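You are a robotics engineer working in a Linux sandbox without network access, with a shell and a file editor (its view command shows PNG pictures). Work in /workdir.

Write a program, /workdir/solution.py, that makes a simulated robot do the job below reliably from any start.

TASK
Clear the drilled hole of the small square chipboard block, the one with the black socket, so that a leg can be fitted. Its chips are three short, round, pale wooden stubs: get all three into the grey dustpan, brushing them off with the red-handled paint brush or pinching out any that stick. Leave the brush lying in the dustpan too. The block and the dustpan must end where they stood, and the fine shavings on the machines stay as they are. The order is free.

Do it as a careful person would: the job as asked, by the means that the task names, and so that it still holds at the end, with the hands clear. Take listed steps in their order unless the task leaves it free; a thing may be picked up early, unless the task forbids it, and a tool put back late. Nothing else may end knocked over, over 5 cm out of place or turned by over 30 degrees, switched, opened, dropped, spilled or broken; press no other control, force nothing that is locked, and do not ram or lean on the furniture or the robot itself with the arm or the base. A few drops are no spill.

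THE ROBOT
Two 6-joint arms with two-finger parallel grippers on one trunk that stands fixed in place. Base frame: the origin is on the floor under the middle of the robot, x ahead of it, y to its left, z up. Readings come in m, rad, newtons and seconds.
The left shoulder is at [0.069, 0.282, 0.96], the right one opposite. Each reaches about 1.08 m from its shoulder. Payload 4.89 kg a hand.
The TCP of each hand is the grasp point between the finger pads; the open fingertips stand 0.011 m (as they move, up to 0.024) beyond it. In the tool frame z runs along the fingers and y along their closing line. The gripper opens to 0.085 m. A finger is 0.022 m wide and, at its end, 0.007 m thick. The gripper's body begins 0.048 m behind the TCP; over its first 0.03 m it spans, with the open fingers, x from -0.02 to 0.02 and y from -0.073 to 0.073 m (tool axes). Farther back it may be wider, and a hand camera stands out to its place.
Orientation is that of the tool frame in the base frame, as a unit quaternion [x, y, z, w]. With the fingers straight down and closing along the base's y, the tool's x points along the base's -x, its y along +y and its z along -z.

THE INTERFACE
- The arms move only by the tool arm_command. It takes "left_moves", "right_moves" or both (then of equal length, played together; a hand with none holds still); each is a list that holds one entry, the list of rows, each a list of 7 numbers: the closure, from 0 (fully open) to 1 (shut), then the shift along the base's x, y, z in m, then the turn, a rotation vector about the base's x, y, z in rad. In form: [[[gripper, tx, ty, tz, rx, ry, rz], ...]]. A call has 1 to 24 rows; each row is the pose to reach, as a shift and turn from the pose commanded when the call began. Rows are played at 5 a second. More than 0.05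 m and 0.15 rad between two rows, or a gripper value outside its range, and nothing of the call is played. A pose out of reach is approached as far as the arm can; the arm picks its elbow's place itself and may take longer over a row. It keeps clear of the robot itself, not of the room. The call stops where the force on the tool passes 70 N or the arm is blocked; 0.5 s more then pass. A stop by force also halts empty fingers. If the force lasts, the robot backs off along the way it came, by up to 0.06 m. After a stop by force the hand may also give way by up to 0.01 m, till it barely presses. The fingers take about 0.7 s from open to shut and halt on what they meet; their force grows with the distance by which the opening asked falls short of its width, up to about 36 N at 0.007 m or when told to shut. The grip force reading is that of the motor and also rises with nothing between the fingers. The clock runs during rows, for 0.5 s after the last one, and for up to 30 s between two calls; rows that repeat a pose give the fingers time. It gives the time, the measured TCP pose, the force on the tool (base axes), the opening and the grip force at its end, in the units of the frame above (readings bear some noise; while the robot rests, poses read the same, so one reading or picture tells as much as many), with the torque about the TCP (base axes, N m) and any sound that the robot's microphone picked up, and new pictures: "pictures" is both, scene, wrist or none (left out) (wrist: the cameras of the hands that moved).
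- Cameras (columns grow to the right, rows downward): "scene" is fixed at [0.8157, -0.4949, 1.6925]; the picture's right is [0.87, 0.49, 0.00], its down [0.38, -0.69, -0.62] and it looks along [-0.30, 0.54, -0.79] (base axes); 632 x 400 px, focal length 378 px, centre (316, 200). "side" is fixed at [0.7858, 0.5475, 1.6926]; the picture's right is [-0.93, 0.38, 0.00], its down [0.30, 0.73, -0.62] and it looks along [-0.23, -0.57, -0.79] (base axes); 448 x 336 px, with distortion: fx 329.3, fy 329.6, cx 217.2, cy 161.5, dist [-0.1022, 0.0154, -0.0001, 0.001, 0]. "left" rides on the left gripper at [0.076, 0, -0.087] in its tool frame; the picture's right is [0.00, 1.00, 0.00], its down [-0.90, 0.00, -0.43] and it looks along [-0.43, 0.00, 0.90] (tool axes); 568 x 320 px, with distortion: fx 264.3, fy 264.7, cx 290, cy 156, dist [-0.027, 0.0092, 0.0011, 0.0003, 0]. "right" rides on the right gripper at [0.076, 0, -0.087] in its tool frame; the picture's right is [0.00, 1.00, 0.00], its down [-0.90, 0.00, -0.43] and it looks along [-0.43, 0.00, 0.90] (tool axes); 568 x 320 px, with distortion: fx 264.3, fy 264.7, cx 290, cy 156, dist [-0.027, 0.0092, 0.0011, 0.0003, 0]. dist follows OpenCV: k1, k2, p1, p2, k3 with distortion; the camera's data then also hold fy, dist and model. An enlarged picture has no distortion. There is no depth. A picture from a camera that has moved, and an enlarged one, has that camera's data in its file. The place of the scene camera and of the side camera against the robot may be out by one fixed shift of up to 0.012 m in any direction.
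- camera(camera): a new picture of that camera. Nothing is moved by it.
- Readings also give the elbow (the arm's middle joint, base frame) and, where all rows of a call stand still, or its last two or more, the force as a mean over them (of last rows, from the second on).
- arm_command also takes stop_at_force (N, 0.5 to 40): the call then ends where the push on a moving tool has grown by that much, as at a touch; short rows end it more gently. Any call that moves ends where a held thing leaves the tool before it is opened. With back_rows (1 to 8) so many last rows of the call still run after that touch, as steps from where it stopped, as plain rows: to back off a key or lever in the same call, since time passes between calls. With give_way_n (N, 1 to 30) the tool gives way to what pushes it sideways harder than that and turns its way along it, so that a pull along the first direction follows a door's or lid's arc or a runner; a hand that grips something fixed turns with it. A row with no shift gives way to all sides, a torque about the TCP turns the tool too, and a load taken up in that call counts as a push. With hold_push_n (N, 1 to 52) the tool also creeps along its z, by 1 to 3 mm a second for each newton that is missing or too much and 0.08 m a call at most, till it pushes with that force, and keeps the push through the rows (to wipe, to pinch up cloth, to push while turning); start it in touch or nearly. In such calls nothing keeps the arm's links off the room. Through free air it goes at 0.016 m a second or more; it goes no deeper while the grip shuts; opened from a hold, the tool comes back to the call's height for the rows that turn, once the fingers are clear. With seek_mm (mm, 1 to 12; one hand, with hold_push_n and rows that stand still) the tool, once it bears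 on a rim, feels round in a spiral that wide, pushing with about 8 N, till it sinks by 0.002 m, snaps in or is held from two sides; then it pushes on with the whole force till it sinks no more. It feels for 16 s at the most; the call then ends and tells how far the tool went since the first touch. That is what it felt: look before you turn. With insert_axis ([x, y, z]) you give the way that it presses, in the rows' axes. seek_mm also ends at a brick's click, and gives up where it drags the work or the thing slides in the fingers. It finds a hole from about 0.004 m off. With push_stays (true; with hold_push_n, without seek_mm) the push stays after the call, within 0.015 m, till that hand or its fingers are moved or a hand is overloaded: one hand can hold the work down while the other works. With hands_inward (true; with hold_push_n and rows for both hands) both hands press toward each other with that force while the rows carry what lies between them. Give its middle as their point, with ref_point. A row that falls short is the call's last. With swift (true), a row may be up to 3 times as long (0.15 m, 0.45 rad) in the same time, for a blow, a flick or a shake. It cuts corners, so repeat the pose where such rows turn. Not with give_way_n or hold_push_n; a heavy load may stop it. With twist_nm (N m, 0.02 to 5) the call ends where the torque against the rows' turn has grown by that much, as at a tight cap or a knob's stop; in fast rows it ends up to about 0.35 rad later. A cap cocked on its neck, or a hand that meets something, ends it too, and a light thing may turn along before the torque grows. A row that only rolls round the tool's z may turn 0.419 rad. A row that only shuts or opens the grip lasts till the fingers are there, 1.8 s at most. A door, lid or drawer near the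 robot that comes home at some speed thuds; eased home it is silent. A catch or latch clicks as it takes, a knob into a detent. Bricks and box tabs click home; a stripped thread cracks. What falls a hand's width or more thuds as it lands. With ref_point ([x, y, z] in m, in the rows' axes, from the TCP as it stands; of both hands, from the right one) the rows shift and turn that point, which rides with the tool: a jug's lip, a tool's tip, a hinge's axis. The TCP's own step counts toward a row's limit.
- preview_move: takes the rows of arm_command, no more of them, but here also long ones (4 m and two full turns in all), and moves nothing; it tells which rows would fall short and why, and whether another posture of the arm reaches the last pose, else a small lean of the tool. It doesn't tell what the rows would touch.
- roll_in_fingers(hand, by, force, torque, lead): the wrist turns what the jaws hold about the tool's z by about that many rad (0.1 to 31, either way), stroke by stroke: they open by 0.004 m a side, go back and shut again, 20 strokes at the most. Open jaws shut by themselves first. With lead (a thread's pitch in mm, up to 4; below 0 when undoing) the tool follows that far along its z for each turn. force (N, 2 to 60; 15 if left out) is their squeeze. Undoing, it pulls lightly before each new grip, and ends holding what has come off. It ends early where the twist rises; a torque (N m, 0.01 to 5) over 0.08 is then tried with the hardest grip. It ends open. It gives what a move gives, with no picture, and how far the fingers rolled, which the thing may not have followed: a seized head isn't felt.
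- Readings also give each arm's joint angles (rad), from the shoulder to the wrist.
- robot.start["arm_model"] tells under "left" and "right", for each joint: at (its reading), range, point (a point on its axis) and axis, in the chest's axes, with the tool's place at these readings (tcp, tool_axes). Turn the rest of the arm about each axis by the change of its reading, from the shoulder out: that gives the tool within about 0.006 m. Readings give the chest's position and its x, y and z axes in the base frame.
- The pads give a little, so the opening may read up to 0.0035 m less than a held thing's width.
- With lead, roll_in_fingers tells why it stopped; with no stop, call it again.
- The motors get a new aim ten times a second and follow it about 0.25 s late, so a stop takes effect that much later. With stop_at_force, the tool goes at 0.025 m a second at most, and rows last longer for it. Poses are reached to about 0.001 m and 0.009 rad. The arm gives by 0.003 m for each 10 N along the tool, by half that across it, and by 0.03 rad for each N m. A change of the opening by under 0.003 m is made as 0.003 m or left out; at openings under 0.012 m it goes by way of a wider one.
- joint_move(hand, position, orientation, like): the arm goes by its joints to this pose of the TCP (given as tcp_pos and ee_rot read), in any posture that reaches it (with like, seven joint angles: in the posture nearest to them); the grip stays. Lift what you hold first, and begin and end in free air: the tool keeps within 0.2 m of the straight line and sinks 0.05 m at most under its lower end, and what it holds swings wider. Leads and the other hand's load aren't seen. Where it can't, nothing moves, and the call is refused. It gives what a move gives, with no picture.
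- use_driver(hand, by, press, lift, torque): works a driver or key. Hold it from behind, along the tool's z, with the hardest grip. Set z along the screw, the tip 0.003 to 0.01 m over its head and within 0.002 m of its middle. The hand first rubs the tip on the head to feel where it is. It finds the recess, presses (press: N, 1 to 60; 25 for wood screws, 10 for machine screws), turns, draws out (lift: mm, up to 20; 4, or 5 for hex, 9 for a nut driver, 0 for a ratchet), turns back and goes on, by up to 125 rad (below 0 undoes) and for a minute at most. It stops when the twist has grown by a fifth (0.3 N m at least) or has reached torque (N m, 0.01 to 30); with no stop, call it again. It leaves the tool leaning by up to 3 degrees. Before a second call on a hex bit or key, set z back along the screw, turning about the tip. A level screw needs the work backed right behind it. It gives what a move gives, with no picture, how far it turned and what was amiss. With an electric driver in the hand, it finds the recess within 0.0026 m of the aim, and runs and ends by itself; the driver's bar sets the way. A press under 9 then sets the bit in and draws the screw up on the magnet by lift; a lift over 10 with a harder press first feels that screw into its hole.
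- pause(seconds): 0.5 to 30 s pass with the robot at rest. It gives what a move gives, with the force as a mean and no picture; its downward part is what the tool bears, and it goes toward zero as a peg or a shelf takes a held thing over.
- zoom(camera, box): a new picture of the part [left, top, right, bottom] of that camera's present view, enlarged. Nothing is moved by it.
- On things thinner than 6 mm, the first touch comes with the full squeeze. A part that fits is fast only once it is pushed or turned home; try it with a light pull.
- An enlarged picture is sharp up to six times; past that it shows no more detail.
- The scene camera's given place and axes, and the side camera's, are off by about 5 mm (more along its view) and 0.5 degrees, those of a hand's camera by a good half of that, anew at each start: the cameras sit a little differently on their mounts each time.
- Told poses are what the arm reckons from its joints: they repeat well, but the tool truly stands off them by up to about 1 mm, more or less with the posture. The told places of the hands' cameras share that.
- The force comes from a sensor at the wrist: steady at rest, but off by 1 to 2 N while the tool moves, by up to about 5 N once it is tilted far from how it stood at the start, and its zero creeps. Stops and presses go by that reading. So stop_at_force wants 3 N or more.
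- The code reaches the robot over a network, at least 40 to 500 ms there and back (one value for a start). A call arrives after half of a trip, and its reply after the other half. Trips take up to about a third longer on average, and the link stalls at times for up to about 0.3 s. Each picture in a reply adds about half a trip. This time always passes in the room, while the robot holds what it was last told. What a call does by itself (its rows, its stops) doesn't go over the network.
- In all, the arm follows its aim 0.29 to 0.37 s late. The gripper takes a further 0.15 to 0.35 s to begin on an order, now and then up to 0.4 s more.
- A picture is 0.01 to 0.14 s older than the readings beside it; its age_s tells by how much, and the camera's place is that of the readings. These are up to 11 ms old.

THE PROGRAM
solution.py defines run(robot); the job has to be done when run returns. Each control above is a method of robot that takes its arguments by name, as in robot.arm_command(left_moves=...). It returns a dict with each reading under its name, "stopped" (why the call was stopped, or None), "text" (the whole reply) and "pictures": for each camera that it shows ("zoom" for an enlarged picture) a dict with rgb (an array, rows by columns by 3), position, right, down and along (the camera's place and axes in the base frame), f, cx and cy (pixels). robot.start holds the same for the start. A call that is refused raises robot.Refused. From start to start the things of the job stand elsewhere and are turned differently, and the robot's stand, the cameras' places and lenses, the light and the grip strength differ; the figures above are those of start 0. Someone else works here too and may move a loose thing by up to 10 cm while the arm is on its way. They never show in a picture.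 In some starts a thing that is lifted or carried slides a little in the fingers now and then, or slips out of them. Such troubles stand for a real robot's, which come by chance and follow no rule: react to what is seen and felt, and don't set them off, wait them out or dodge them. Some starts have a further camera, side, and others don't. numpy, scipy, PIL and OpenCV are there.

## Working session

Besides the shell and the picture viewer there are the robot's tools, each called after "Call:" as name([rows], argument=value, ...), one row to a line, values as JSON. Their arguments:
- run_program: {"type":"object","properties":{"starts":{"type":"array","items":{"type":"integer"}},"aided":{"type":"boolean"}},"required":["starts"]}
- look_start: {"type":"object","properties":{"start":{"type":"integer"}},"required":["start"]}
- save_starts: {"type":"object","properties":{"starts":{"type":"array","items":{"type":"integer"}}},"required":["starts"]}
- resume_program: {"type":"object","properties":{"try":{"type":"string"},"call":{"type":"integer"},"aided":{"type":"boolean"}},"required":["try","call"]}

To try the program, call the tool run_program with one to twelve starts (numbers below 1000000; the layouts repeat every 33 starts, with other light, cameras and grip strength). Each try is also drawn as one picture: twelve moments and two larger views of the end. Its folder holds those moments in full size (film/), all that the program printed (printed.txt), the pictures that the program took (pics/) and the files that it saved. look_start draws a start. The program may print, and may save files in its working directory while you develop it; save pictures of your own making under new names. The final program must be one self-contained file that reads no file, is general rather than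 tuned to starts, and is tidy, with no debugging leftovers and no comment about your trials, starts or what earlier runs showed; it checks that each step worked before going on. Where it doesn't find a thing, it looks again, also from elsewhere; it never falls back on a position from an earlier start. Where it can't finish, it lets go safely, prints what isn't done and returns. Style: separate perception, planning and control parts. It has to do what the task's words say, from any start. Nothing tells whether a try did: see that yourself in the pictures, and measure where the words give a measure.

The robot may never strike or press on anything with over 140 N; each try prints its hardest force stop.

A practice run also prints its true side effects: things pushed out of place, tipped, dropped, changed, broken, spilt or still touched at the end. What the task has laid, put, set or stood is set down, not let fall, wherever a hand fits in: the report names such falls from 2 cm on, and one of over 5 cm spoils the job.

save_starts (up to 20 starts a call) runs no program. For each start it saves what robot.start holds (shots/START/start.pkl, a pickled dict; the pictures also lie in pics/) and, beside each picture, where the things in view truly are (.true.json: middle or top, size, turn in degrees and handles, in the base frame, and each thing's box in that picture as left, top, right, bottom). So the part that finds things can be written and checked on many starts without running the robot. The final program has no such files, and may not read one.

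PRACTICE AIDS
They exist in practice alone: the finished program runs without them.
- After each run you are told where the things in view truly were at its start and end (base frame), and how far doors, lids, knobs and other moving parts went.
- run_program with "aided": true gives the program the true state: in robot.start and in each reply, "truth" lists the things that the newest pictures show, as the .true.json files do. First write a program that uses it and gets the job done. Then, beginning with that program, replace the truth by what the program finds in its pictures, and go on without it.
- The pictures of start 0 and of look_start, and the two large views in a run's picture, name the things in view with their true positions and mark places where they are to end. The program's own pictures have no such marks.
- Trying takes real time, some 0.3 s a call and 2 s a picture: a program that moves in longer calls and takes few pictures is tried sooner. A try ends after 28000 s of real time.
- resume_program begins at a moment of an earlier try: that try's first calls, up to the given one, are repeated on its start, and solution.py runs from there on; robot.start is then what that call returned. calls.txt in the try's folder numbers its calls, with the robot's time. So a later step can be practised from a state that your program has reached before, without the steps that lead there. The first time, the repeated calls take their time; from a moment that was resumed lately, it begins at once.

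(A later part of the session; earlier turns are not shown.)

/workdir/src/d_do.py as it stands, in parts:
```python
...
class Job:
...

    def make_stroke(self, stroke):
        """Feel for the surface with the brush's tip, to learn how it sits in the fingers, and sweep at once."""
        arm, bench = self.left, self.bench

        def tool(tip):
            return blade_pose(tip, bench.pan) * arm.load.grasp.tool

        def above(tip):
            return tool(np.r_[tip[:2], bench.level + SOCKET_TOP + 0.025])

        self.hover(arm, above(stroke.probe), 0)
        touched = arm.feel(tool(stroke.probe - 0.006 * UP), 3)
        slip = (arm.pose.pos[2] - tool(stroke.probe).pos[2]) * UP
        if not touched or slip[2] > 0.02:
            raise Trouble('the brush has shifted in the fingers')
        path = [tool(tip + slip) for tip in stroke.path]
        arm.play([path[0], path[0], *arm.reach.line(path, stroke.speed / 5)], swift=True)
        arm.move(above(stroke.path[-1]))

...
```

Call:
run_program(starts=[0,2,17,6,27,31,1,3,7,9,10,14], aided=true)

```text
start 0: the program ran to its end; ended at 678 s after 261 calls; force stops 0; side effects: none; picture: runs/026_start0/film.png
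truly, at the start (base frame, m): wooden dowel middle [0.72, 0.314, 0.939], turned -90.0 degrees; dustpan top [0.67, 0.004, 0.905], turned -90.0 degrees; wooden dowel middle [0.72, 0.274, 0.923], turned -90.0 degrees; wooden dowel middle [0.68, 0.314, 0.923], turned -90.0 degrees; oil brush middle [0.677, -0.247, 0.908], turned 3.0 degrees; leg socket middle [0.72, 0.314, 0.925], slid to 0.0 (shut 0.0, open 0.012); leg block middle [0.72, 0.314, 0.909], turned -90.0 degrees; dustpan middle [0.67, 0.042, 0.932], turned -90.0 degrees
truly, at the end (base frame, m): wooden dowel middle [0.618, 0.006, 0.909], turned 90.0 degrees; dustpan top [0.67, 0.005, 0.905], turned -90.0 degrees; wooden dowel middle [0.648, 0.007, 0.909], turned 91.0 degrees; wooden dowel middle [0.675, 0.04, 0.908], turned 89.0 degrees; oil brush middle [0.688, -0.026, 0.913], turned -138.0 degrees; pine filler strip middle [0.615, -0.406, 0.909], turned -93.0 degrees; leg socket middle [0.72, 0.314, 0.925], slid to 0.0 (shut 0.0, open 0.012); leg block middle [0.72, 0.314, 0.909], turned -90.0 degrees
truly, parts that move: leg socket slides from 0 (shut) to 12 (open) mm: 0 at the start, 0 to 0 on the way, 0 at the end; hinge borer lever turns from 0 (shut) to 45 (open) degrees: -0 at the start, -0 to -0 on the way, -0 at the end; hinge borer switch turns from 0 (shut) to 50 (open) degrees: -0 at the start, -0 to -0 on the way, -0 at the end; hinge borer head slides from 0 (shut) to 75 (open) mm: -0 at the start, -0 to -0 on the way, -0 at the end; cup bit turns from 0 (shut) to 360 (open) degrees: 0 at the start, 0 to 0 on the way, 0 at the end; sanding disc turns from 0 (shut) to 360 (open) degrees: 0 at the start, 0 to 0 on the way, 0 at the end; arbor press lever turns from 0 (shut) to 70 (open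) degrees: -0 at the start, -0 to -0 on the way, -0 at the end; arbor press ram slides from 0 (shut) to 68 (open) mm: -0 at the start, -0 to -0 on the way, -0 at the end
Setback: the left hand lost what it held.
Setback: the left hand lost what it held.
Setback: the thing is not where it was seen.
The stubs and the brush lie in the dustpan.

start 2: the program ran to its end; ended at 630 s after 287 calls; force stops 0; side effects: dustpan was pushed out of place; picture: runs/026_start2/film.png
truly, at the start (base frame, m): wooden dowel middle [0.82, 0.247, 0.939], turned -90.0 degrees; dustpan top [0.77, -0.063, 0.905], turned -90.0 degrees; wooden dowel middle [0.82, 0.207, 0.923], turned -90.0 degrees; wooden dowel middle [0.78, 0.247, 0.923], turned -90.0 degrees; oil brush middle [1.006, -0.272, 0.908], turned 165.0 degrees; leg socket middle [0.82, 0.247, 0.925], slid to 0.0 (shut 0.0, open 0.012); leg block middle [0.82, 0.247, 0.909], turned -90.0 degrees; dustpan middle [0.77, -0.025, 0.932], turned -90.0 degrees; pine filler strip middle [0.715, -0.473, 0.909], turned -93.0 degrees
truly, at the end (base frame, m): wooden dowel middle [0.806, 0.046, 0.909], turned 179.0 degrees; dustpan top [0.756, 0.006, 0.905], turned 90.0 degrees; wooden dowel middle [0.803, 0.0, 0.909], turned 89.0 degrees; wooden dowel middle [0.765, -0.031, 0.908], turned -90.0 degrees; oil brush middle [0.746, 0.047, 0.913], turned -133.0 degrees; pine filler strip middle [0.715, -0.473, 0.909], turned -93.0 degrees
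truly, parts that move: leg socket slides from 0 (shut) to 12 (open) mm: 0 at the start, 0 to 0 on the way, 0 at the end; hinge borer switch turns from 0 (shut) to 50 (open) degrees: -0 at the start, -0 to -0 on the way, -0 at the end; arbor press ram slides from 0 (shut) to 68 (open) mm: -0 at the start, -0 to -0 on the way, -0 at the end; cup bit turns from 0 (shut) to 360 (open) degrees: 0 at the start, 0 to 0 on the way, 0 at the end; arbor press lever turns from 0 (shut) to 70 (open) degrees: -0 at the start, -0 to -0 on the way, -0 at the end; sanding disc turns from 0 (shut) to 360 (open) degrees: 0 at the start, 0 to 0 on the way, 0 at the end; disc sander switch turns from 0 (shut) to 50 (open) degrees: -0 at the start, -0 to -0 on the way, -0 at the end; hinge borer head slides from 0 (shut) to 75 (open) mm: -0 at the start, -0 to -0 on the way, -0 at the end
Setback: the right hand lost what it held.
Setback: the left hand lost what it held.
Setback: the left hand has no clear way there.
Setback: the left hand has no clear way there.
Setback: the left hand has no clear way there.
Setback: the left hand has no clear way there.
Setback: the left hand has no clear way there.
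Setback: the left hand has no clear way there.
Not done: the dustpan is not back in its place.

start 17: the program ran to its end; ended at 1400 s after 500 calls; force stops 0; side effects: none; picture: runs/026_start17/film.png
truly, at the start (base frame, m): wooden dowel middle [0.77, 0.35, 0.939], turned -90.0 degrees; dustpan top [0.72, 0.04, 0.905], turned -90.0 degrees; wooden dowel middle [0.77, 0.31, 0.923], turned -90.0 degrees; wooden dowel middle [0.73, 0.35, 0.923], turned -90.0 degrees; oil brush middle [0.885, -0.263, 0.908], turned 2.0 degrees; dustpan middle [0.72, 0.078, 0.932], turned -90.0 degrees; pine filler strip middle [0.665, -0.37, 0.909], turned -93.0 degrees; leg socket middle [0.77, 0.35, 0.925], slid to 0.0 (shut 0.0, open 0.012); leg block middle [0.77, 0.35, 0.909], turned -90.0 degrees; arbor press ram middle [0.98, -0.05, 1.102], slid to -0.0 (shut 0.0, open 0.068); arbor press lever middle [0.961, -0.104, 1.315], turned to -0.0 degrees (shut 0.0, open 70.0)
truly, at the end (base frame, m): wooden dowel middle [0.771, 0.042, 0.909], turned -90.0 degrees; dustpan top [0.722, 0.037, 0.905], turned -90.0 degrees; wooden dowel middle [0.72, 0.058, 0.909], turned 135.0 degrees; wooden dowel middle [0.647, 0.057, 0.908], turned 180.0 degrees; oil brush middle [0.72, 0.034, 0.919], turned -149.0 degrees; pine filler strip middle [0.665, -0.37, 0.909], turned -93.0 degrees
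truly, parts that move: leg socket slides from 0 (shut) to 12 (open) mm: 0 at the start, 0 to 0 on the way, -0 at the end; arbor press ram slides from 0 (shut) to 68 (open) mm: -0 at the start, -0 to -0 on the way, -0 at the end; arbor press lever turns from 0 (shut) to 70 (open) degrees: -0 at the start, -0 to -0 on the way, -0 at the end; hinge borer switch turns from 0 (shut) to 50 (open) degrees: -0 at the start, -0 to -0 on the way, -0 at the end; hinge borer lever turns from 0 (shut) to 45 (open) degrees: -0 at the start, -0 to -0 on the way, -0 at the end; cup bit turns from 0 (shut) to 360 (open) degrees: 0 at the start, 0 to 0 on the way, 0 at the end; hinge borer head slides from 0 (shut) to 75 (open) mm: -0 at the start, -0 to -0 on the way, -0 at the end; sanding disc turns from 0 (shut) to 360 (open) degrees: 0 at the start, 0 to 0 on the way, 0 at the end
Setback: the brush has shifted in the fingers.
Setback: no stub can be pinched.
Setback: no stub can be pinched.
Setback: something is in the way of the fingers.
The stubs and the brush lie in the dustpan.

start 6: the program ran to its end; ended at 603 s after 296 calls; force stops 0; side effects: none; picture: runs/026_start6/film.png
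truly, at the start (base frame, m): wooden dowel middle [0.72, 0.389, 0.939], turned -90.0 degrees; dustpan top [0.67, 0.079, 0.905], turned -90.0 degrees; wooden dowel middle [0.72, 0.349, 0.923], turned -90.0 degrees; wooden dowel middle [0.68, 0.389, 0.923], turned -90.0 degrees; oil brush middle [0.838, -0.126, 0.908], turned -179.0 degrees; leg socket middle [0.72, 0.389, 0.925], slid to 0.0 (shut 0.0, open 0.012); leg block middle [0.72, 0.389, 0.909], turned -90.0 degrees; dustpan middle [0.67, 0.117, 0.932], turned -90.0 degrees; hinge borer lever middle [0.842, 0.663, 1.445], turned to -0.0 degrees (shut 0.0, open 45.0); hinge borer switch middle [0.932, 0.55, 0.994], turned to -0.0 degrees (shut 0.0, open 50.0)
truly, at the end (base frame, m): wooden dowel middle [0.671, 0.115, 0.908], turned -90.0 degrees; dustpan top [0.67, 0.079, 0.905], turned -90.0 degrees; wooden dowel middle [0.743, 0.054, 0.909], turned 0.0 degrees; wooden dowel middle [0.62, 0.084, 0.909], turned 45.0 degrees; oil brush middle [0.669, 0.051, 0.912], turned -141.0 degrees; leg socket middle [0.72, 0.389, 0.925], slid to 0.0 (shut 0.0, open 0.012); leg block middle [0.72, 0.389, 0.909], turned -90.0 degrees; pine filler strip middle [0.615, -0.331, 0.909], turned -93.0 degrees
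truly, parts that move: leg socket slides from 0 (shut) to 12 (open) mm: 0 at the start, 0 to 0 on the way, 0 at the end; hinge borer lever turns from 0 (shut) to 45 (open) degrees: -0 at the start, -0 to -0 on the way, -0 at the end; hinge borer switch turns from 0 (shut) to 50 (open) degrees: -0 at the start, -0 to -0 on the way, -0 at the end; hinge borer head slides from 0 (shut) to 75 (open) mm: -0 at the start, -0 to -0 on the way, -0 at the end; arbor press ram slides from 0 (shut) to 68 (open) mm: -0 at the start, -0 to -0 on the way, -0 at the end; sanding disc turns from 0 (shut) to 360 (open) degrees: 0 at the start, 0 to 0 on the way, 0 at the end; arbor press lever turns from 0 (shut) to 70 (open) degrees: -0 at the start, -0 to -0 on the way, -0 at the end; disc sander switch turns from 0 (shut) to 50 (open) degrees: -0 at the start, -0 to -0 on the way, -0 at the end
Setback: something is in the way of the fingers.
Setback: something is in the way of the fingers.
Setback: something is in the way of the fingers.
Setback: something is in the way of the fingers.
Setback: something is in the way of the fingers.
Setback: something is in the way of the fingers.
Setback: something is in the way of the fingers.
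Setback: something is in the way of the fingers.
The stubs and the brush lie in the dustpan.

start 27: the program ran to its end; ended at 1321 s after 673 calls; force stops 0; side effects: oil brush tipped; oil brush on the floor; oil brush was dropped, not set down; picture: runs/026_start27/film.png
truly, at the start (base frame, m): wooden dowel middle [0.72, 0.238, 0.939], turned -90.0 degrees; dustpan top [0.67, -0.072, 0.905], turned -90.0 degrees; wooden dowel middle [0.72, 0.198, 0.923], turned -90.0 degrees; wooden dowel middle [0.68, 0.238, 0.923], turned -90.0 degrees; oil brush middle [0.748, -0.329, 0.908], turned -175.0 degrees; leg socket middle [0.72, 0.238, 0.925], slid to 0.0 (shut 0.0, open 0.012); leg block middle [0.72, 0.238, 0.909], turned -90.0 degrees; dustpan middle [0.67, -0.034, 0.932], turned -90.0 degrees
truly, at the end (base frame, m): wooden dowel middle [0.672, -0.069, 0.909], turned -89.0 degrees; dustpan top [0.67, -0.075, 0.905], turned -90.0 degrees; wooden dowel middle [0.699, -0.1, 0.909], turned 47.0 degrees; wooden dowel middle [0.647, -0.071, 0.909], turned -90.0 degrees; oil brush middle [0.266, 0.315, 0.008], turned -16.0 degrees; pine filler strip middle [0.615, -0.482, 0.909], turned -93.0 degrees
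truly, parts that move: leg socket slides from 0 (shut) to 12 (open) mm: 0 at the start, 0 to 0 on the way, 0 at the end; hinge borer switch turns from 0 (shut) to 50 (open) degrees: -0 at the start, -0 to -0 on the way, -0 at the end; arbor press ram slides from 0 (shut) to 68 (open) mm: -0 at the start, -0 to -0 on the way, -0 at the end; cup bit turns from 0 (shut) to 360 (open) degrees: 0 at the start, 0 to 0 on the way, 0 at the end; arbor press lever turns from 0 (shut) to 70 (open) degrees: -0 at the start, -0 to -0 on the way, -0 at the end; sanding disc turns from 0 (shut) to 360 (open) degrees: 0 at the start, 0 to 0 on the way, 0 at the end; disc sander switch turns from 0 (shut) to 50 (open) degrees: -0 at the start, -0 to -0 on the way, -0 at the end; hinge borer head slides from 0 (shut) to 75 (open) mm: -0 at the start, -0 to -0 on the way, -0 at the end
Setback: the left hand lost what it held.
Setback: the left hand lost what it held.
Setback: the left hand lost what it held.
Setback: the brush was not found.
Setback: the brush is not in sight.
Setback: the brush was not found.
Setback: the brush is not in sight.
Setback: the brush was not found.
Setback: the brush was not found.
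Setback: the brush was not found.
Setback: the brush was not found.
Setback: the brush is not in sight.
Setback: the brush was not found.
Setback: the brush was not found.
Setback: the brush is not in sight.
Setback: the brush was not found.
Not done: the brush does not lie in the dustpan.

start 31: the program ran to its end; ended at 436 s after 191 calls; force stops 0; side effects: none; picture: runs/026_start31/film.png
truly, at the start (base frame, m): wooden dowel middle [0.77, 0.396, 0.939], turned -90.0 degrees; dustpan top [0.72, 0.086, 0.905], turned -90.0 degrees; wooden dowel middle [0.77, 0.356, 0.923], turned -90.0 degrees; wooden dowel middle [0.73, 0.396, 0.923], turned -90.0 degrees; oil brush middle [0.935, -0.21, 0.908], turned -171.0 degrees; leg socket middle [0.77, 0.396, 0.925], slid to 0.0 (shut 0.0, open 0.012); leg block middle [0.77, 0.396, 0.909], turned -90.0 degrees
truly, at the end (base frame, m): wooden dowel middle [0.674, 0.054, 0.909], turned 138.0 degrees; dustpan top [0.718, 0.082, 0.905], turned -90.0 degrees; wooden dowel middle [0.743, 0.103, 0.909], turned -44.0 degrees; wooden dowel middle [0.713, 0.041, 0.909], turned 115.0 degrees; oil brush middle [0.741, 0.048, 0.913], turned -46.0 degrees
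truly, parts that move: leg socket slides from 0 (shut) to 12 (open) mm: 0 at the start, 0 to 0 on the way, 0 at the end; hinge borer lever turns from 0 (shut) to 45 (open) degrees: -0 at the start, -0 to -0 on the way, -0 at the end; hinge borer switch turns from 0 (shut) to 50 (open) degrees: -0 at the start, -0 to -0 on the way, -0 at the end; cup bit turns from 0 (shut) to 360 (open) degrees: 0 at the start, 0 to 0 on the way, 0 at the end; hinge borer head slides from 0 (shut) to 75 (open) mm: -0 at the start, -0 to -0 on the way, -0 at the end; arbor press ram slides from 0 (shut) to 68 (open) mm: -0 at the start, -0 to -0 on the way, -0 at the end; sanding disc turns from 0 (shut) to 360 (open) degrees: 0 at the start, 0 to 0 on the way, 0 at the end; arbor press lever turns from 0 (shut) to 70 (open) degrees: -0 at the start, -0 to -0 on the way, -0 at the end
Setback: the left hand lost what it held.
Setback: the jaws did not shut on the thing as meant.
The stubs and the brush lie in the dustpan.

start 1: the program ran to its end; ended at 487 s after 213 calls; force stops 0; side effects: none; picture: runs/026_start1/film.png
truly, at the start (base frame, m): wooden dowel middle [0.77, 0.335, 0.939], turned -90.0 degrees; dustpan top [0.72, 0.025, 0.905], turned -90.0 degrees; wooden dowel middle [0.77, 0.295, 0.923], turned -90.0 degrees; wooden dowel middle [0.73, 0.335, 0.923], turned -90.0 degrees; oil brush middle [0.731, -0.198, 0.908], turned 175.0 degrees; dustpan middle [0.72, 0.063, 0.932], turned -90.0 degrees; pine filler strip middle [0.665, -0.385, 0.909], turned -93.0 degrees; leg socket middle [0.77, 0.335, 0.925], slid to 0.0 (shut 0.0, open 0.012); leg block middle [0.77, 0.335, 0.909], turned -90.0 degrees; arbor press ram middle [0.98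, 0.0, 1.102], slid to -0.0 (shut 0.0, open 0.068); arbor press lever middle [0.961, -0.054, 1.315], turned to -0.0 degrees (shut 0.0, open 70.0)
truly, at the end (base frame, m): wooden dowel middle [0.772, 0.033, 0.909], turned -44.0 degrees; dustpan top [0.719, 0.026, 0.905], turned -90.0 degrees; wooden dowel middle [0.721, 0.063, 0.908], turned -91.0 degrees; wooden dowel middle [0.676, -0.015, 0.909], turned -42.0 degrees; oil brush middle [0.725, 0.001, 0.912], turned -37.0 degrees; pine filler strip middle [0.665, -0.385, 0.909], turned -93.0 degrees
truly, parts that move: leg socket slides from 0 (shut) to 12 (open) mm: 0 at the start, 0 to 0 on the way, 0 at the end; arbor press ram slides from 0 (shut) to 68 (open) mm: -0 at the start, -0 to -0 on the way, -0 at the end; arbor press lever turns from 0 (shut) to 70 (open) degrees: -0 at the start, -0 to -0 on the way, -0 at the end; hinge borer switch turns from 0 (shut) to 50 (open) degrees: -0 at the start, -0 to -0 on the way, -0 at the end; cup bit turns from 0 (shut) to 360 (open) degrees: 0 at the start, 0 to 0 on the way, 0 at the end; sanding disc turns from 0 (shut) to 360 (open) degrees: 0 at the start, 0 to 0 on the way, 0 at the end; disc sander switch turns from 0 (shut) to 50 (open) degrees: -0 at the start, -0 to -0 on the way, -0 at the end; hinge borer head slides from 0 (shut) to 75 (open) mm: -0 at the start, -0 to -0 on the way, -0 at the end
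Setback: the brush has shifted in the fingers.
The stubs and the brush lie in the dustpan.

start 3: the program ran to its end; ended at 520 s after 223 calls; force stops 0; side effects: none; picture: runs/026_start3/film.png
truly, at the start (base frame, m): wooden dowel middle [0.72, 0.394, 0.939], turned -90.0 degrees; dustpan top [0.67, 0.084, 0.905], turned -90.0 degrees; wooden dowel middle [0.72, 0.354, 0.923], turned -90.0 degrees; wooden dowel middle [0.68, 0.394, 0.923], turned -90.0 degrees; oil brush middle [0.766, -0.207, 0.908], turned -16.0 degrees; dustpan middle [0.67, 0.122, 0.932], turned -90.0 degrees; leg socket middle [0.72, 0.394, 0.925], slid to 0.0 (shut 0.0, open 0.012); pine filler strip middle [0.615, -0.326, 0.909], turned -93.0 degrees; leg block middle [0.72, 0.394, 0.909], turned -90.0 degrees
truly, at the end (base frame, m): wooden dowel middle [0.697, 0.118, 0.908], turned 89.0 degrees; dustpan top [0.671, 0.085, 0.905], turned -90.0 degrees; wooden dowel middle [0.624, 0.087, 0.909], turned -89.0 degrees; wooden dowel middle [0.652, 0.107, 0.908], turned 136.0 degrees; oil brush middle [0.676, 0.053, 0.912], turned -147.0 degrees; pine filler strip middle [0.615, -0.326, 0.909], turned -93.0 degrees; leg socket middle [0.72, 0.398, 0.925], slid to 0.0 (shut 0.0, open 0.012); leg block middle [0.72, 0.398, 0.909], turned -90.0 degrees
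truly, parts that move: leg socket slides from 0 (shut) to 12 (open) mm: 0 at the start, 0 to 0 on the way, 0 at the end; hinge borer lever turns from 0 (shut) to 45 (open) degrees: -0 at the start, -0 to -0 on the way, -0 at the end; hinge borer switch turns from 0 (shut) to 50 (open) degrees: -0 at the start, -0 to -0 on the way, -0 at the end; hinge borer head slides from 0 (shut) to 75 (open) mm: -0 at the start, -0 to -0 on the way, -0 at the end; arbor press ram slides from 0 (shut) to 68 (open) mm: -0 at the start, -0 to -0 on the way, -0 at the end; sanding disc turns from 0 (shut) to 360 (open) degrees: 0 at the start, 0 to 0 on the way, 0 at the end; arbor press lever turns from 0 (shut) to 70 (open) degrees: -0 at the start, -0 to -0 on the way, -0 at the end; disc sander switch turns from 0 (shut) to 50 (open) degrees: -0 at the start, -0 to -0 on the way, -0 at the end
Setback: the left hand lost what it held.
The stubs and the brush lie in the dustpan.

start 7: the program ran to its end; ended at 691 s after 270 calls; force stops 0; side effects: none; picture: runs/026_start7/film.png
truly, at the start (base frame, m): wooden dowel middle [0.77, 0.304, 0.939], turned -90.0 degrees; dustpan top [0.72, -0.006, 0.905], turned -90.0 degrees; wooden dowel middle [0.77, 0.264, 0.923], turned -90.0 degrees; wooden dowel middle [0.73, 0.304, 0.923], turned -90.0 degrees; oil brush middle [0.829, -0.226, 0.908], turned 22.0 degrees; leg socket middle [0.77, 0.304, 0.925], slid to 0.0 (shut 0.0, open 0.012); leg block middle [0.77, 0.304, 0.909], turned -90.0 degrees; dustpan middle [0.72, 0.032, 0.932], turned -90.0 degrees
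truly, at the end (base frame, m): wooden dowel middle [0.653, -0.035, 0.909], turned 93.0 degrees; dustpan top [0.721, -0.007, 0.905], turned -90.0 degrees; wooden dowel middle [0.772, 0.03, 0.908], turned -89.0 degrees; wooden dowel middle [0.704, -0.05, 0.909], turned 68.0 degrees; oil brush middle [0.72, -0.011, 0.912], turned -26.0 degrees
truly, parts that move: leg socket slides from 0 (shut) to 12 (open) mm: 0 at the start, 0 to 0 on the way, 0 at the end; hinge borer switch turns from 0 (shut) to 50 (open) degrees: -0 at the start, -0 to -0 on the way, -0 at the end; arbor press ram slides from 0 (shut) to 68 (open) mm: -0 at the start, -0 to -0 on the way, -0 at the end; sanding disc turns from 0 (shut) to 360 (open) degrees: 0 at the start, 0 to 0 on the way, 0 at the end; arbor press lever turns from 0 (shut) to 70 (open) degrees: -0 at the start, -0 to -0 on the way, -0 at the end
Setback: the left hand lost what it held.
Setback: the left hand lost what it held.
Setback: the left hand lost what it held.
The stubs and the brush lie in the dustpan.

start 9: the program ran to its end; ended at 386 s after 175 calls; force stops 0; side effects: none; picture: runs/026_start9/film.png
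truly, at the start (base frame, m): wooden dowel middle [0.82, 0.366, 0.939], turned -90.0 degrees; dustpan top [0.77, 0.056, 0.905], turned -90.0 degrees; wooden dowel middle [0.82, 0.326, 0.923], turned -90.0 degrees; wooden dowel middle [0.78, 0.366, 0.923], turned -90.0 degrees; oil brush middle [0.82, -0.208, 0.908], turned 111.0 degrees; leg socket middle [0.82, 0.366, 0.925], slid to 0.0 (shut 0.0, open 0.012); leg block middle [0.82, 0.366, 0.909], turned -90.0 degrees
truly, at the end (base frame, m): wooden dowel middle [0.731, 0.071, 0.909], turned 180.0 degrees; dustpan top [0.77, 0.057, 0.905], turned -90.0 degrees; wooden dowel middle [0.824, 0.047, 0.909], turned 46.0 degrees; wooden dowel middle [0.783, 0.067, 0.909], turned -179.0 degrees; oil brush middle [0.782, 0.006, 0.915], turned 153.0 degrees
truly, parts that move: leg socket slides from 0 (shut) to 12 (open) mm: 0 at the start, 0 to 0 on the way, 0 at the end; hinge borer switch turns from 0 (shut) to 50 (open) degrees: -0 at the start, -0 to -0 on the way, -0 at the end; hinge borer lever turns from 0 (shut) to 45 (open) degrees: -0 at the start, -0 to -0 on the way, -0 at the end; hinge borer head slides from 0 (shut) to 75 (open) mm: -0 at the start, -0 to -0 on the way, -0 at the end; cup bit turns from 0 (shut) to 360 (open) degrees: 0 at the start, 0 to 0 on the way, 0 at the end; sanding disc turns from 0 (shut) to 360 (open) degrees: 0 at the start, 0 to 0 on the way, 0 at the end; arbor press lever turns from 0 (shut) to 70 (open) degrees: -0 at the start, -0 to -0 on the way, -0 at the end; arbor press ram slides from 0 (shut) to 68 (open) mm: -0 at the start, -0 to -0 on the way, -0 at the end
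Setback: the brush has shifted in the fingers.
The stubs and the brush lie in the dustpan.

start 10: the program ran to its end; ended at 1062 s after 423 calls; force stops 0; side effects: none; picture: runs/026_start10/film.png
truly, at the start (base frame, m): wooden dowel middle [0.82, 0.3, 0.939], turned -90.0 degrees; dustpan top [0.77, -0.01, 0.905], turned -90.0 degrees; wooden dowel middle [0.82, 0.26, 0.923], turned -90.0 degrees; wooden dowel middle [0.78, 0.3, 0.923], turned -90.0 degrees; oil brush middle [0.804, -0.266, 0.908], turned 2.0 degrees; leg socket middle [0.82, 0.3, 0.925], slid to 0.0 (shut 0.0, open 0.012); leg block middle [0.82, 0.3, 0.909], turned -90.0 degrees; dustpan middle [0.77, 0.028, 0.932], turned -90.0 degrees
truly, at the end (base frame, m): wooden dowel middle [0.828, -0.019, 0.909], turned 92.0 degrees; dustpan top [0.769, -0.014, 0.905], turned -90.0 degrees; wooden dowel middle [0.793, 0.034, 0.908], turned -96.0 degrees; wooden dowel middle [0.744, 0.022, 0.908], turned -89.0 degrees; oil brush middle [0.78, -0.061, 0.913], turned -35.0 degrees
truly, parts that move: leg socket slides from 0 (shut) to 12 (open) mm: 0 at the start, 0 to 0 on the way, 0 at the end; hinge borer switch turns from 0 (shut) to 50 (open) degrees: -0 at the start, -0 to -0 on the way, -0 at the end; cup bit turns from 0 (shut) to 360 (open) degrees: 0 at the start, 0 to 0 on the way, 0 at the end; hinge borer head slides from 0 (shut) to 75 (open) mm: -0 at the start, -0 to -0 on the way, -0 at the end; sanding disc turns from 0 (shut) to 360 (open) degrees: 0 at the start, 0 to 0 on the way, 0 at the end; arbor press lever turns from 0 (shut) to 70 (open) degrees: -0 at the start, -0 to -0 on the way, -0 at the end; arbor press ram slides from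 0 (shut) to 68 (open) mm: -0 at the start, -0 to -0 on the way, -0 at the end; disc sander switch turns from 0 (shut) to 50 (open) degrees: -0 at the start, -0 to -0 on the way, -0 at the end
Setback: the brush has shifted in the fingers.
The stubs and the brush lie in the dustpan.

start 14: the program ran to its end; ended at 1040 s after 387 calls; force stops 0; side effects: oil brush tipped; picture: runs/026_start14/film.png
truly, at the start (base frame, m): wooden dowel middle [0.82, 0.299, 0.939], turned -90.0 degrees; dustpan top [0.77, -0.011, 0.905], turned -90.0 degrees; wooden dowel middle [0.82, 0.259, 0.923], turned -90.0 degrees; wooden dowel middle [0.78, 0.299, 0.923], turned -90.0 degrees; oil brush middle [0.898, -0.252, 0.908], turned 33.0 degrees; dustpan middle [0.77, 0.027, 0.932], turned -90.0 degrees; pine filler strip middle [0.715, -0.421, 0.909], turned -93.0 degrees
truly, at the end (base frame, m): wooden dowel middle [0.848, -0.006, 0.909], turned 2.0 degrees; dustpan top [0.771, -0.013, 0.905], turned -89.0 degrees; wooden dowel middle [0.791, 0.006, 0.909], turned 1.0 degrees; wooden dowel middle [0.705, -0.042, 0.909], turned -41.0 degrees; oil brush middle [0.774, -0.039, 0.912], turned -36.0 degrees; pine filler strip middle [0.715, -0.421, 0.909], turned -93.0 degrees
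truly, parts that move: leg socket slides from 0 (shut) to 12 (open) mm: 0 at the start, 0 to 0 on the way, 0 at the end; hinge borer switch turns from 0 (shut) to 50 (open) degrees: -0 at the start, -0 to -0 on the way, -0 at the end; cup bit turns from 0 (shut) to 360 (open) degrees: 0 at the start, 0 to 0 on the way, 0 at the end; arbor press ram slides from 0 (shut) to 68 (open) mm: -0 at the start, -0 to -0 on the way, -0 at the end; sanding disc turns from 0 (shut) to 360 (open) degrees: 0 at the start, 0 to 0 on the way, 0 at the end; arbor press lever turns from 0 (shut) to 70 (open) degrees: -0 at the start, -0 to -0 on the way, -0 at the end; disc sander switch turns from 0 (shut) to 50 (open) degrees: -0 at the start, -0 to -0 on the way, -0 at the end; hinge borer head slides from 0 (shut) to 75 (open) mm: -0 at the start, -0 to -0 on the way, -0 at the end
Setback: the thing is not where it was seen.
Setback: the right hand did not get where it was sent.
Setback: the right hand lost what it held.
Setback: the left hand lost what it held.
Setback: the left hand lost what it held.
Setback: the left hand lost what it held.
Setback: the left hand lost what it held.
Setback: the left hand lost what it held.
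The stubs and the brush lie in the dustpan.
```

```bash
cd /workdir; cat > dev/lg.sh <<'EOF'
#!/bin/bash
# compact log: lg.sh run
grep -v -e '^   shown' -e '^Setback' -e ' pinch $' -e survey /workdir/runs/$1/log.txt | sed -e 's/ block (.*//' -e 's/; the commanded pose.*//' -e 's/ t0)/)/g' -e 's/stopped in //' -e 's/ c[0-9]* / /' -e 's/ open 0.* got/ got/' | cut -c1-${2:-200}
EOF
chmod +x dev/lg.sh; for s in 0 2 17 6 27 31 1 3 7 9 10 14; do echo "== $s"; grep -e make_stroke -e STOP -e 'take left at \[-48' runs/026_start$s/log.txt | sed -e 's/; the commanded pose.*//' -e 's/ c[0-9]* / /' -e 's/stopped in //' -e 's/make_stroke//' -e 's/-> \[[^]]*\]//' -e 's/take left.*got/take/'| cut -c1-150; done
```

```text
== 0
#67 t174 take 0.0240
   STOP 69 row 1 (left hand): the held thing left the tool
#69  FAILED the left hand lost what it held
#84 t214 take 0.0240
#90 t232  slip -1.0 [-3. 86. 37.]  v0.72 T(22 -70 6 y-168)(-0 -41 22 y-90)(-40 -1 22 y-90)
#95 t243  slip -3.8 [-57.  56.  21.]  v0.72 T(22 -70 6 y-168)(-0 -41 22 y-90)(-32 -119 10 y-92)
#100 t254  slip -1.7 [  3. -70.   4.]  v0.12 T(22 -68 5 y-177)(-0 -41 22 y-90)(-32 -120 10 y-92)
#105 t265  slip -2.3 [-52. -72.   4.]  v0.12 T(22 -68 5 y-177)(-0 -41 22 y-90)(-27 -233 7 y-89)
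   STOP 162 row 5 (left hand): the held thing left the tool
== 2
   STOP 31 row 1 (right hand): the held thing left the tool
#93 t220 take 0.0243
   STOP 94 row 1 (left hand): the held thing left the tool
#109 t255 take 0.0243
#115 t271  slip -2.8 [-0. 99. 37.]  v0.72 T(-4 -88 10 y-86)(-1 -40 23 y-90)(-41 -0 23 y-90)
#120 t280  slip -2.9 [-52.  99.  21.]  v0.72 T(-4 -88 10 y-86)(-1 -40 23 y-90)(-51 -119 11 y-92)
#127 t291  slip 8.9 [ -3. -71.   4.]  v0.12 T(-3 -85 9 y-86)(-1 -40 23 y-90)(-51 -119 11 y-91)
#132 t301  slip -1.5 [-55. -71.   4.]  v0.12 T(-3 -85 9 y-86)(-1 -40 23 y-90)(-53 -233 8 y-91)
== 17
#67 t175 take 0.0239
#73 t194  slip -2.2 [-1. 99. 37.]  v0.72 T(-5 -76 7 y-140)(-2 -39 22 y-90)(-42 1 22 y-90)
#78 t204  slip -2.6 [-54.  70.  21.]  v0.72 T(-5 -76 7 y-140)(-2 -39 22 y-90)(-38 -131 8 y-109)
#85 t217  slip 3.9 [ -2. -69.   4.]  v0.12 T(-6 -66 5 y-167)(-2 -30 22 y-90)(-38 -131 8 y-109)
#88  FAILED the brush has shifted in the fingers
#110 t279 take 0.0243
#116 t299  slip 2.3 [-36. -77.   4.]  v0.12 T(-5 -58 4 y176)(-0 -33 22 y-94)(-36 -137 8 y-109)
== 6
== 27
#67 t145 take 0.0239
   STOP 68 row 1 (left hand): the held thing left the tool
   STOP 69 row 1 (left hand): the held thing left the tool
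#83 t178 take 0.0236
   STOP 90 row 5 (left hand): the held thing left the tool
#90  FAILED the left hand lost what it held
#133 t289 take 0.0236
#141 t307  slip 13.9 [-2. 98. 37.]  v0.72 T(-1 -4 39 y-90)(-1 -40 23 y-90)(-41 0 23 y-90)
   STOP 143 row 7 (left hand): the held thing left the tool
#143  FAILED the left hand lost what it held
== 31
#67 t159 take 0.0240
#73 t176  slip -2.1 [  0. 100.  37.]  v0.72 T(-4 -87 10 y-81)(-1 -40 24 y-90)(-41 -0 24 y-90)
   STOP 78 row 1 (left hand): the held thing left the tool
#78  FAILED the left hand lost what it held
== 1
#68 t157 take 0.0244
#74 t176  slip 0.2 [-1. 99. 37.]  v0.72 T(-10 -74 16 y-63)(-1 -40 22 y-90)(-41 -0 22 y-90)
#79 t185  slip -0.2 [-53. 100.  21.]  v0.72 T(-10 -74 16 y-63)(-1 -40 22 y-90)(-35 -96 10 y-87)
#84  FAILED the brush has shifted in the fingers
== 3
#68 t165 take 0.0240
   STOP 70 row 5 (left hand): the held thing left the tool
#70  FAILED the left hand lost what it held
#84 t201 take 0.0245
#90 t218  slip -1.5 [  0. 101.  37.]  v0.72 T(-10 -89 10 y-90)(-0 -40 23 y-90)(-40 -0 23 y-90)
#95 t228  slip -1.7 [-53.  57.  21.]  v0.72 T(-10 -89 10 y-90)(-0 -40 23 y-90)(-42 -122 11 y-79)
#102 t240  slip 4.8 [ -0. -69.   4.]  v0.12 T(-10 -86 9 y-90)(-0 -36 23 y-90)(-42 -122 11 y-79)
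#107 t251  slip -4.3 [-53. -69.   4.]  v0.12 T(-10 -86 9 y-90)(-0 -36 23 y-90)(-34 -218 8 y-45)
== 7
#67 t178 take 0.0240
#73 t197  slip -2.5 [-0. 99. 37.]  v0.72 T(-23 -66 6 y178)(-1 -40 23 y-89)(-41 -0 23 y-90)
   STOP 79 row 5 (left hand): the held thing left the tool
#79  FAILED the left hand lost what it held
   STOP 95 row 7 (left hand): the held thing left the tool
#129 t337 take 0.0245
#137 t357  slip 8.1 [-52.  85.  21.]  v0.72 T(-23 -66 6 y178)(-1 -40 23 y-89)(-41 3 23 y-90)
#142 t367  slip 3.9 [-54. -71.   4.]  v0.12 T(-23 -66 6 y178)(-1 -40 23 y-89)(-41 3 23 y-90)
#164 t422 take 0.0240
#170 t441  slip -0.3 [-54. 103.  21.]  v0.72 T(-23 -66 6 y178)(-1 -40 23 y-89)(-41 -154 9 y-114)
   STOP 174 row 8 (left hand): the held thing left the tool
#174  FAILED the left hand lost what it held
== 9
#67 t147 take 0.0241
#73  FAILED the brush has shifted in the fingers
#95 t209 take 0.0241
#101 t225  slip -1.0 [-4. 69. 37.]  v0.72 T(1 -140 9 y-49)(-1 -41 23 y-90)(-41 -1 23 y-90)
#106 t235  slip -1.2 [-55.  54.  21.]  v0.72 T(1 -140 9 y-49)(-1 -41 23 y-90)(-53 -137 9 y-62)
#111 t244  slip 0.4 [  0. -71.   4.]  v0.12 T(9 -209 9 y2)(-1 -41 23 y-90)(-53 -137 9 y-62)
#116 t253  slip -5.1 [-51. -73.   4.]  v0.12 T(9 -209 9 y2)(-1 -41 23 y-90)(-41 -208 9 y2)
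== 10
#67 t169 take 0.0240
#73 t186  slip -0.6 [ -4. 102.  37.]  v0.72 T(-0 -81 8 y-73)(-0 -39 23 y-90)(-40 1 23 y-90)
#78 t198  slip -1.5 [-54.  71.  21.]  v0.72 T(-0 -81 8 y-73)(-0 -39 23 y-90)(-54 -135 9 y-38)
#85 t211  slip 5.7 [ -1. -73.   4.]  v0.12 T(-0 -80 8 y-72)(-0 -36 23 y-90)(-54 -135 9 y-38)
#88  FAILED the brush has shifted in the fingers
== 14
   STOP 53 row 14 (right hand): the held thing left the tool
   STOP 72 row 1 (right hand): the held thing left the tool
#128 t344 take 0.0239
   STOP 130 row 4 (left hand): the held thing left the tool
#130  FAILED the left hand lost what it held
#144 t383 take 0.0239
#152 t405  slip 14.1 [ -1. 101.  37.]  v0.72 T(-2 -3 39 y-90)(-2 -40 23 y-90)(-42 0 23 y-90)
#159 t418  slip 7.4 [-54. 101.  21.]  v0.72 T(-2 -3 39 y-90)(-2 -40 23 y-90)(-41 2 23 y-91)
   STOP 163 row 6 (left hand): the held thing left the tool
#163  FAILED the left hand lost what it held
#198 t517 take 0.0237
#204 t537  slip -4.0 [-1. 98. 37.]  v0.72 T(3 -82 9 y-91)(-2 -40 23 y-90)(-41 2 23 y-91)
#209 t549  slip -3.9 [-53. 103.  21.]  v0.72 T(3 -82 9 y-91)(-2 -40 23 y-90)(-43 -102 12 y-84)
   STOP 211 row 4 (left hand): the held thing left the tool
#211  FAILED the left hand lost what it held
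   STOP 249 row 8 (left hand): the held thing left the tool
   STOP 265 row 4 (left hand): the held thing left the tool
```

```bash
cd /workdir && echo == 2; dev/lg.sh 026_start2 170 | sed -n '/^#13[0-9]/,$p' | head -24; echo == 6; dev/lg.sh 026_start6 170 | sed -n 1,14p;  echo == 14; dev/lg.sh 026_start14 420 | grep -A2 'where it was sent' | head -5
```

```text
== 2
#132 t301 make_stroke slip -1.5 [-55. -71.   4.] -> [ -57. -201.    8.] v0.12 T(-3 -85 9 y-86)(-1 -40 23 y-90)(-53 -233 8 y-91)
#140 t317 put (745 89 905 y-131)
#149 t330 inspect pan (757 11 900 y-91) T(759 13 932 y89) brush (748 96 905 y-128) T(748 96 913 y-129 t2)
      (766 14 910 y88)(819 206 923 y90)(865 165 910 y123) T(867 166 909 y-61 t75)(820 207 923 y-90)(768 14 908 y-91 t90)
#158 t353 take left at [ 0.  0. 20.] got 0.0097
#165 t368 put (807 46 910 y-91)
#174 t381 inspect pan (757 12 900 y-91) T(759 13 932 y89) brush (749 92 905 y-132) T(750 92 913 y-133 t2)
      (865 165 910 y123)(805 44 910 y88)(767 14 910 y88) T(867 167 909 y-61 t76)(807 45 909 y89)(768 14 908 y-91 t90)
#190 t428 take left at [72.  0. 45.] got 0.0217
#193 t432 make_room 
#202 t444 inspect pan (754 -33 900 y-90) T(756 -32 932 y90) brush (745 47 905 y-132) T(746 47 913 y-133 t2)
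      (801 -0 910 y89)(763 -31 910 y89)(863 158 905 y108) T(864 160 905 y-73 t90)(803 0 909 y89)(765 -31 908 y-90 t90)
#211 t466 take left at [ 0.  0. 20.] got 0.0101
#216 t476 put (804 47 910 y-0)
#226 t496 inspect pan (754 -33 900 y-90) T(756 -32 932 y90) brush (745 47 905 y-132) T(746 47 913 y-133 t2)
      (763 -31 910 y89)(801 -0 910 y89)(804 45 910 y-1) T(806 46 909 y179 t90)(803 0 909 y89)(765 -31 908 y-90 t90)
#227 take FAILED the left hand has no clear way there
#236 t517 inspect pan (754 -33 900 y-90) T(756 -32 932 y90) brush (746 48 905 y-132) T(746 47 913 y-133 t2)
      (804 46 910 y-1)(801 -0 910 y89)(763 -31 910 y88) T(806 46 909 y179 t90)(803 0 909 y89)(765 -31 908 y-90 t90)
#237 take FAILED the left hand has no clear way there
#246 t538 inspect pan (754 -33 900 y-90) T(756 -32 932 y90) brush (746 48 905 y-132) T(746 47 913 y-133 t2)
      (804 45 910 y-1)(801 -0 910 y89)(763 -31 910 y89) T(806 46 909 y179 t90)(803 0 909 y89)(765 -31 908 y-90 t90)
#247 take FAILED the left hand has no clear way there
#256 t559 inspect pan (754 -33 900 y-90) T(756 -32 932 y90) brush (746 48 905 y-132) T(746 47 913 y-133 t2)
== 6
#30 take FAILED something is in the way of the fingers
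    widths [0.0, 0.0853, 0.034] short by 20.2
#46 t96 inspect pan (670 118 900 y90) T(670 117 932 y-90) brush (839 -127 900 y-179) T(838 -126 908 y-179)
      (720 387 939 y91)(719 347 923 y90)(681 388 923 y90) T(720 389 939 y-90)(720 349 923 y-90)(680 389 923 y-90)
#52 take FAILED something is in the way of the fingers
    widths [0.0853, 0.0853, 0.0335] short by 19.8
#68 t138 inspect pan (670 118 900 y90) T(670 117 932 y-90) brush (839 -127 900 y-179) T(838 -126 908 y-179)
      (720 388 939 y91)(680 388 923 y90)(719 347 923 y89) T(720 389 939 y-90)(720 349 923 y-90)(680 389 923 y-90)
#74 take FAILED something is in the way of the fingers
    widths [0.0853, 0.0853, 0.0335] short by 19.7
#90 t180 inspect pan (670 118 900 y90) T(670 117 932 y-90) brush (839 -127 900 y-179) T(838 -126 908 y-179)
      (720 387 939 y91)(720 347 923 y90)(681 387 923 y90) T(720 389 939 y-90)(720 349 923 y-90)(680 389 923 y-90)
#96 take FAILED something is in the way of the fingers
    widths [0.0853, 0.0853, 0.0332] short by 19.6
== 14
#53 put FAILED the right hand did not get where it was sent
    time: 137.1 left_tcp_pos: [0.4193, 0.4242, 1.2137] left_ee_rot: [0.001, 1.0, -0.001, -0.001] left_ft_force: [-0.1, 0.0, 0.0] left_moment: [0.03, -0.01, 0.0] left_width: 0.0853 left_gripper_force: 0.1 left_joint angles: [-0.394, -0.351, 0.0, 1.672, 1.318, 1.569, -0.396] left_elbow: [-0.072, 0.357, 1.3589] right_tcp_pos: [0.7875, -0.053, 0.9902] right_ee_rot: [0.507, 0.852, 0.067, -0.11] right_ft_fo
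#54 put FAILED the right hand lost what it held
```

```bash
cd /workdir && echo == 10; dev/lg.sh 026_start10 170 | sed -n '/^#88/,$p' | head -50 | grep -v -e ' take ' -e '^    widths'
```

```text
== 10
#88 make_stroke FAILED the brush has shifted in the fingers
#95 t238 put (786 129 905 y-47)
#105 t255 inspect pan (787 59 900 y-89) T(787 61 932 y90) brush (783 125 905 y-44) T(783 127 913 y-43 t2)
      (818 218 910 y112)(818 263 923 y92)(767 168 910 y140) T(820 219 908 y-71 t9)(820 263 923 y-90)(767 169 909 y-40)
#115 t281 put (780 129 905 y-44)
#124 t298 inspect pan (786 59 900 y-89) T(787 61 932 y90) brush (780 129 905 y-46) T(780 131 913 y-45 t2)
      (818 218 910 y112)(818 262 923 y93)(768 168 910 y139) T(820 219 908 y-71 t9)(820 263 923 y-90)(768 170 909 y-41)
#134 t321 put (780 129 905 y-44)
#143 t339 inspect pan (788 59 900 y-89) T(787 61 932 y90) brush (778 128 905 y-44) T(779 130 913 y-43 t2)
      (818 218 910 y112)(818 263 923 y92)(767 168 910 y140) T(820 219 908 y-71 t9)(820 263 923 y-90)(768 170 909 y-41)
#153 t362 put (782 129 905 y-44)
#162 t379 inspect pan (786 59 900 y-89) T(787 61 932 y90) brush (781 128 905 y-46) T(782 130 913 y-44 t2)
      (818 218 910 y113)(818 263 923 y92)(768 168 910 y139) T(820 219 908 y-71 t9)(820 263 923 y-90)(768 170 909 y-41)
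#172 t403 put (780 129 905 y-44)
#181 t420 inspect pan (786 59 900 y-89) T(787 61 932 y90) brush (778 128 905 y-45) T(779 130 913 y-43 t2)
      (818 218 910 y112)(818 263 923 y92)(767 168 910 y139) T(820 219 908 y-71 t9)(820 263 923 y-90)(768 170 909 y-41)
#191 t444 put (780 129 905 y-44)
#200 t462 inspect pan (788 59 900 y-89) T(787 61 932 y90) brush (779 129 905 y-45) T(779 130 913 y-44 t2)
      (818 263 923 y92)(818 218 910 y112)(767 168 910 y139) T(820 219 908 y-71 t9)(820 263 923 y-90)(768 170 909 y-41)
#210 t485 put (782 129 905 y-44)
#219 t502 inspect pan (787 59 900 y-89) T(787 61 932 y90) brush (781 128 905 y-45) T(782 129 913 y-44 t2)
      (818 218 910 y112)(818 263 923 y91)(768 168 910 y139) T(820 219 908 y-71 t9)(820 263 923 y-90)(768 170 909 y-41)
#229 t526 put (781 129 905 y-44)
#238 t544 inspect pan (787 59 900 y-89) T(787 61 932 y90) brush (781 128 905 y-45) T(781 129 913 y-44 t2)
      (818 262 923 y91)(768 168 910 y139)(818 218 910 y113) T(820 219 908 y-71 t9)(820 263 923 y-90)(768 170 909 y-41)
#254 t585 put (762 64 910 y-89)
#263 t600 inspect pan (787 59 900 y-89) T(787 61 932 y90) brush (781 127 905 y-45) T(781 129 913 y-44 t2)
      (761 58 910 y90)(818 218 910 y112)(767 168 910 y139) T(820 219 908 y-71 t9)(762 62 908 y91)(768 170 909 y-41)
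#277 t635 put (736 109 910 y91)
#286 t654 inspect pan (788 61 900 y-90) T(788 63 932 y89) brush (782 129 905 y-45) T(783 130 913 y-44 t2)
      (770 170 910 y138)(735 107 910 y93)(762 60 910 y90) T(736 110 909 y-89)(763 63 908 y90)(771 172 909 y-42)
#307 t719 put (788 116 905 y-150)
#307 t719 make_room 
#339 t817 inspect pan (788 61 900 y-90) T(788 63 932 y89) brush (788 120 905 y-152) T(786 121 918 y-154 t4)
      (776 170 910 y136)(762 58 910 y94) T(736 110 909 y-89 t5)(763 62 908 y90 t1)(776 173 909 y-45)
#353 t857 put (813 66 910 y-90)
#384 t949 inspect pan (788 61 900 y-90) T(788 63 932 y89) brush (788 120 905 y-152) T(786 121 918 y-154 t4)
      (812 62 910 y91)(762 58 910 y95) T(736 110 909 y-89 t6)(763 62 908 y90)(812 65 908 y90)
```

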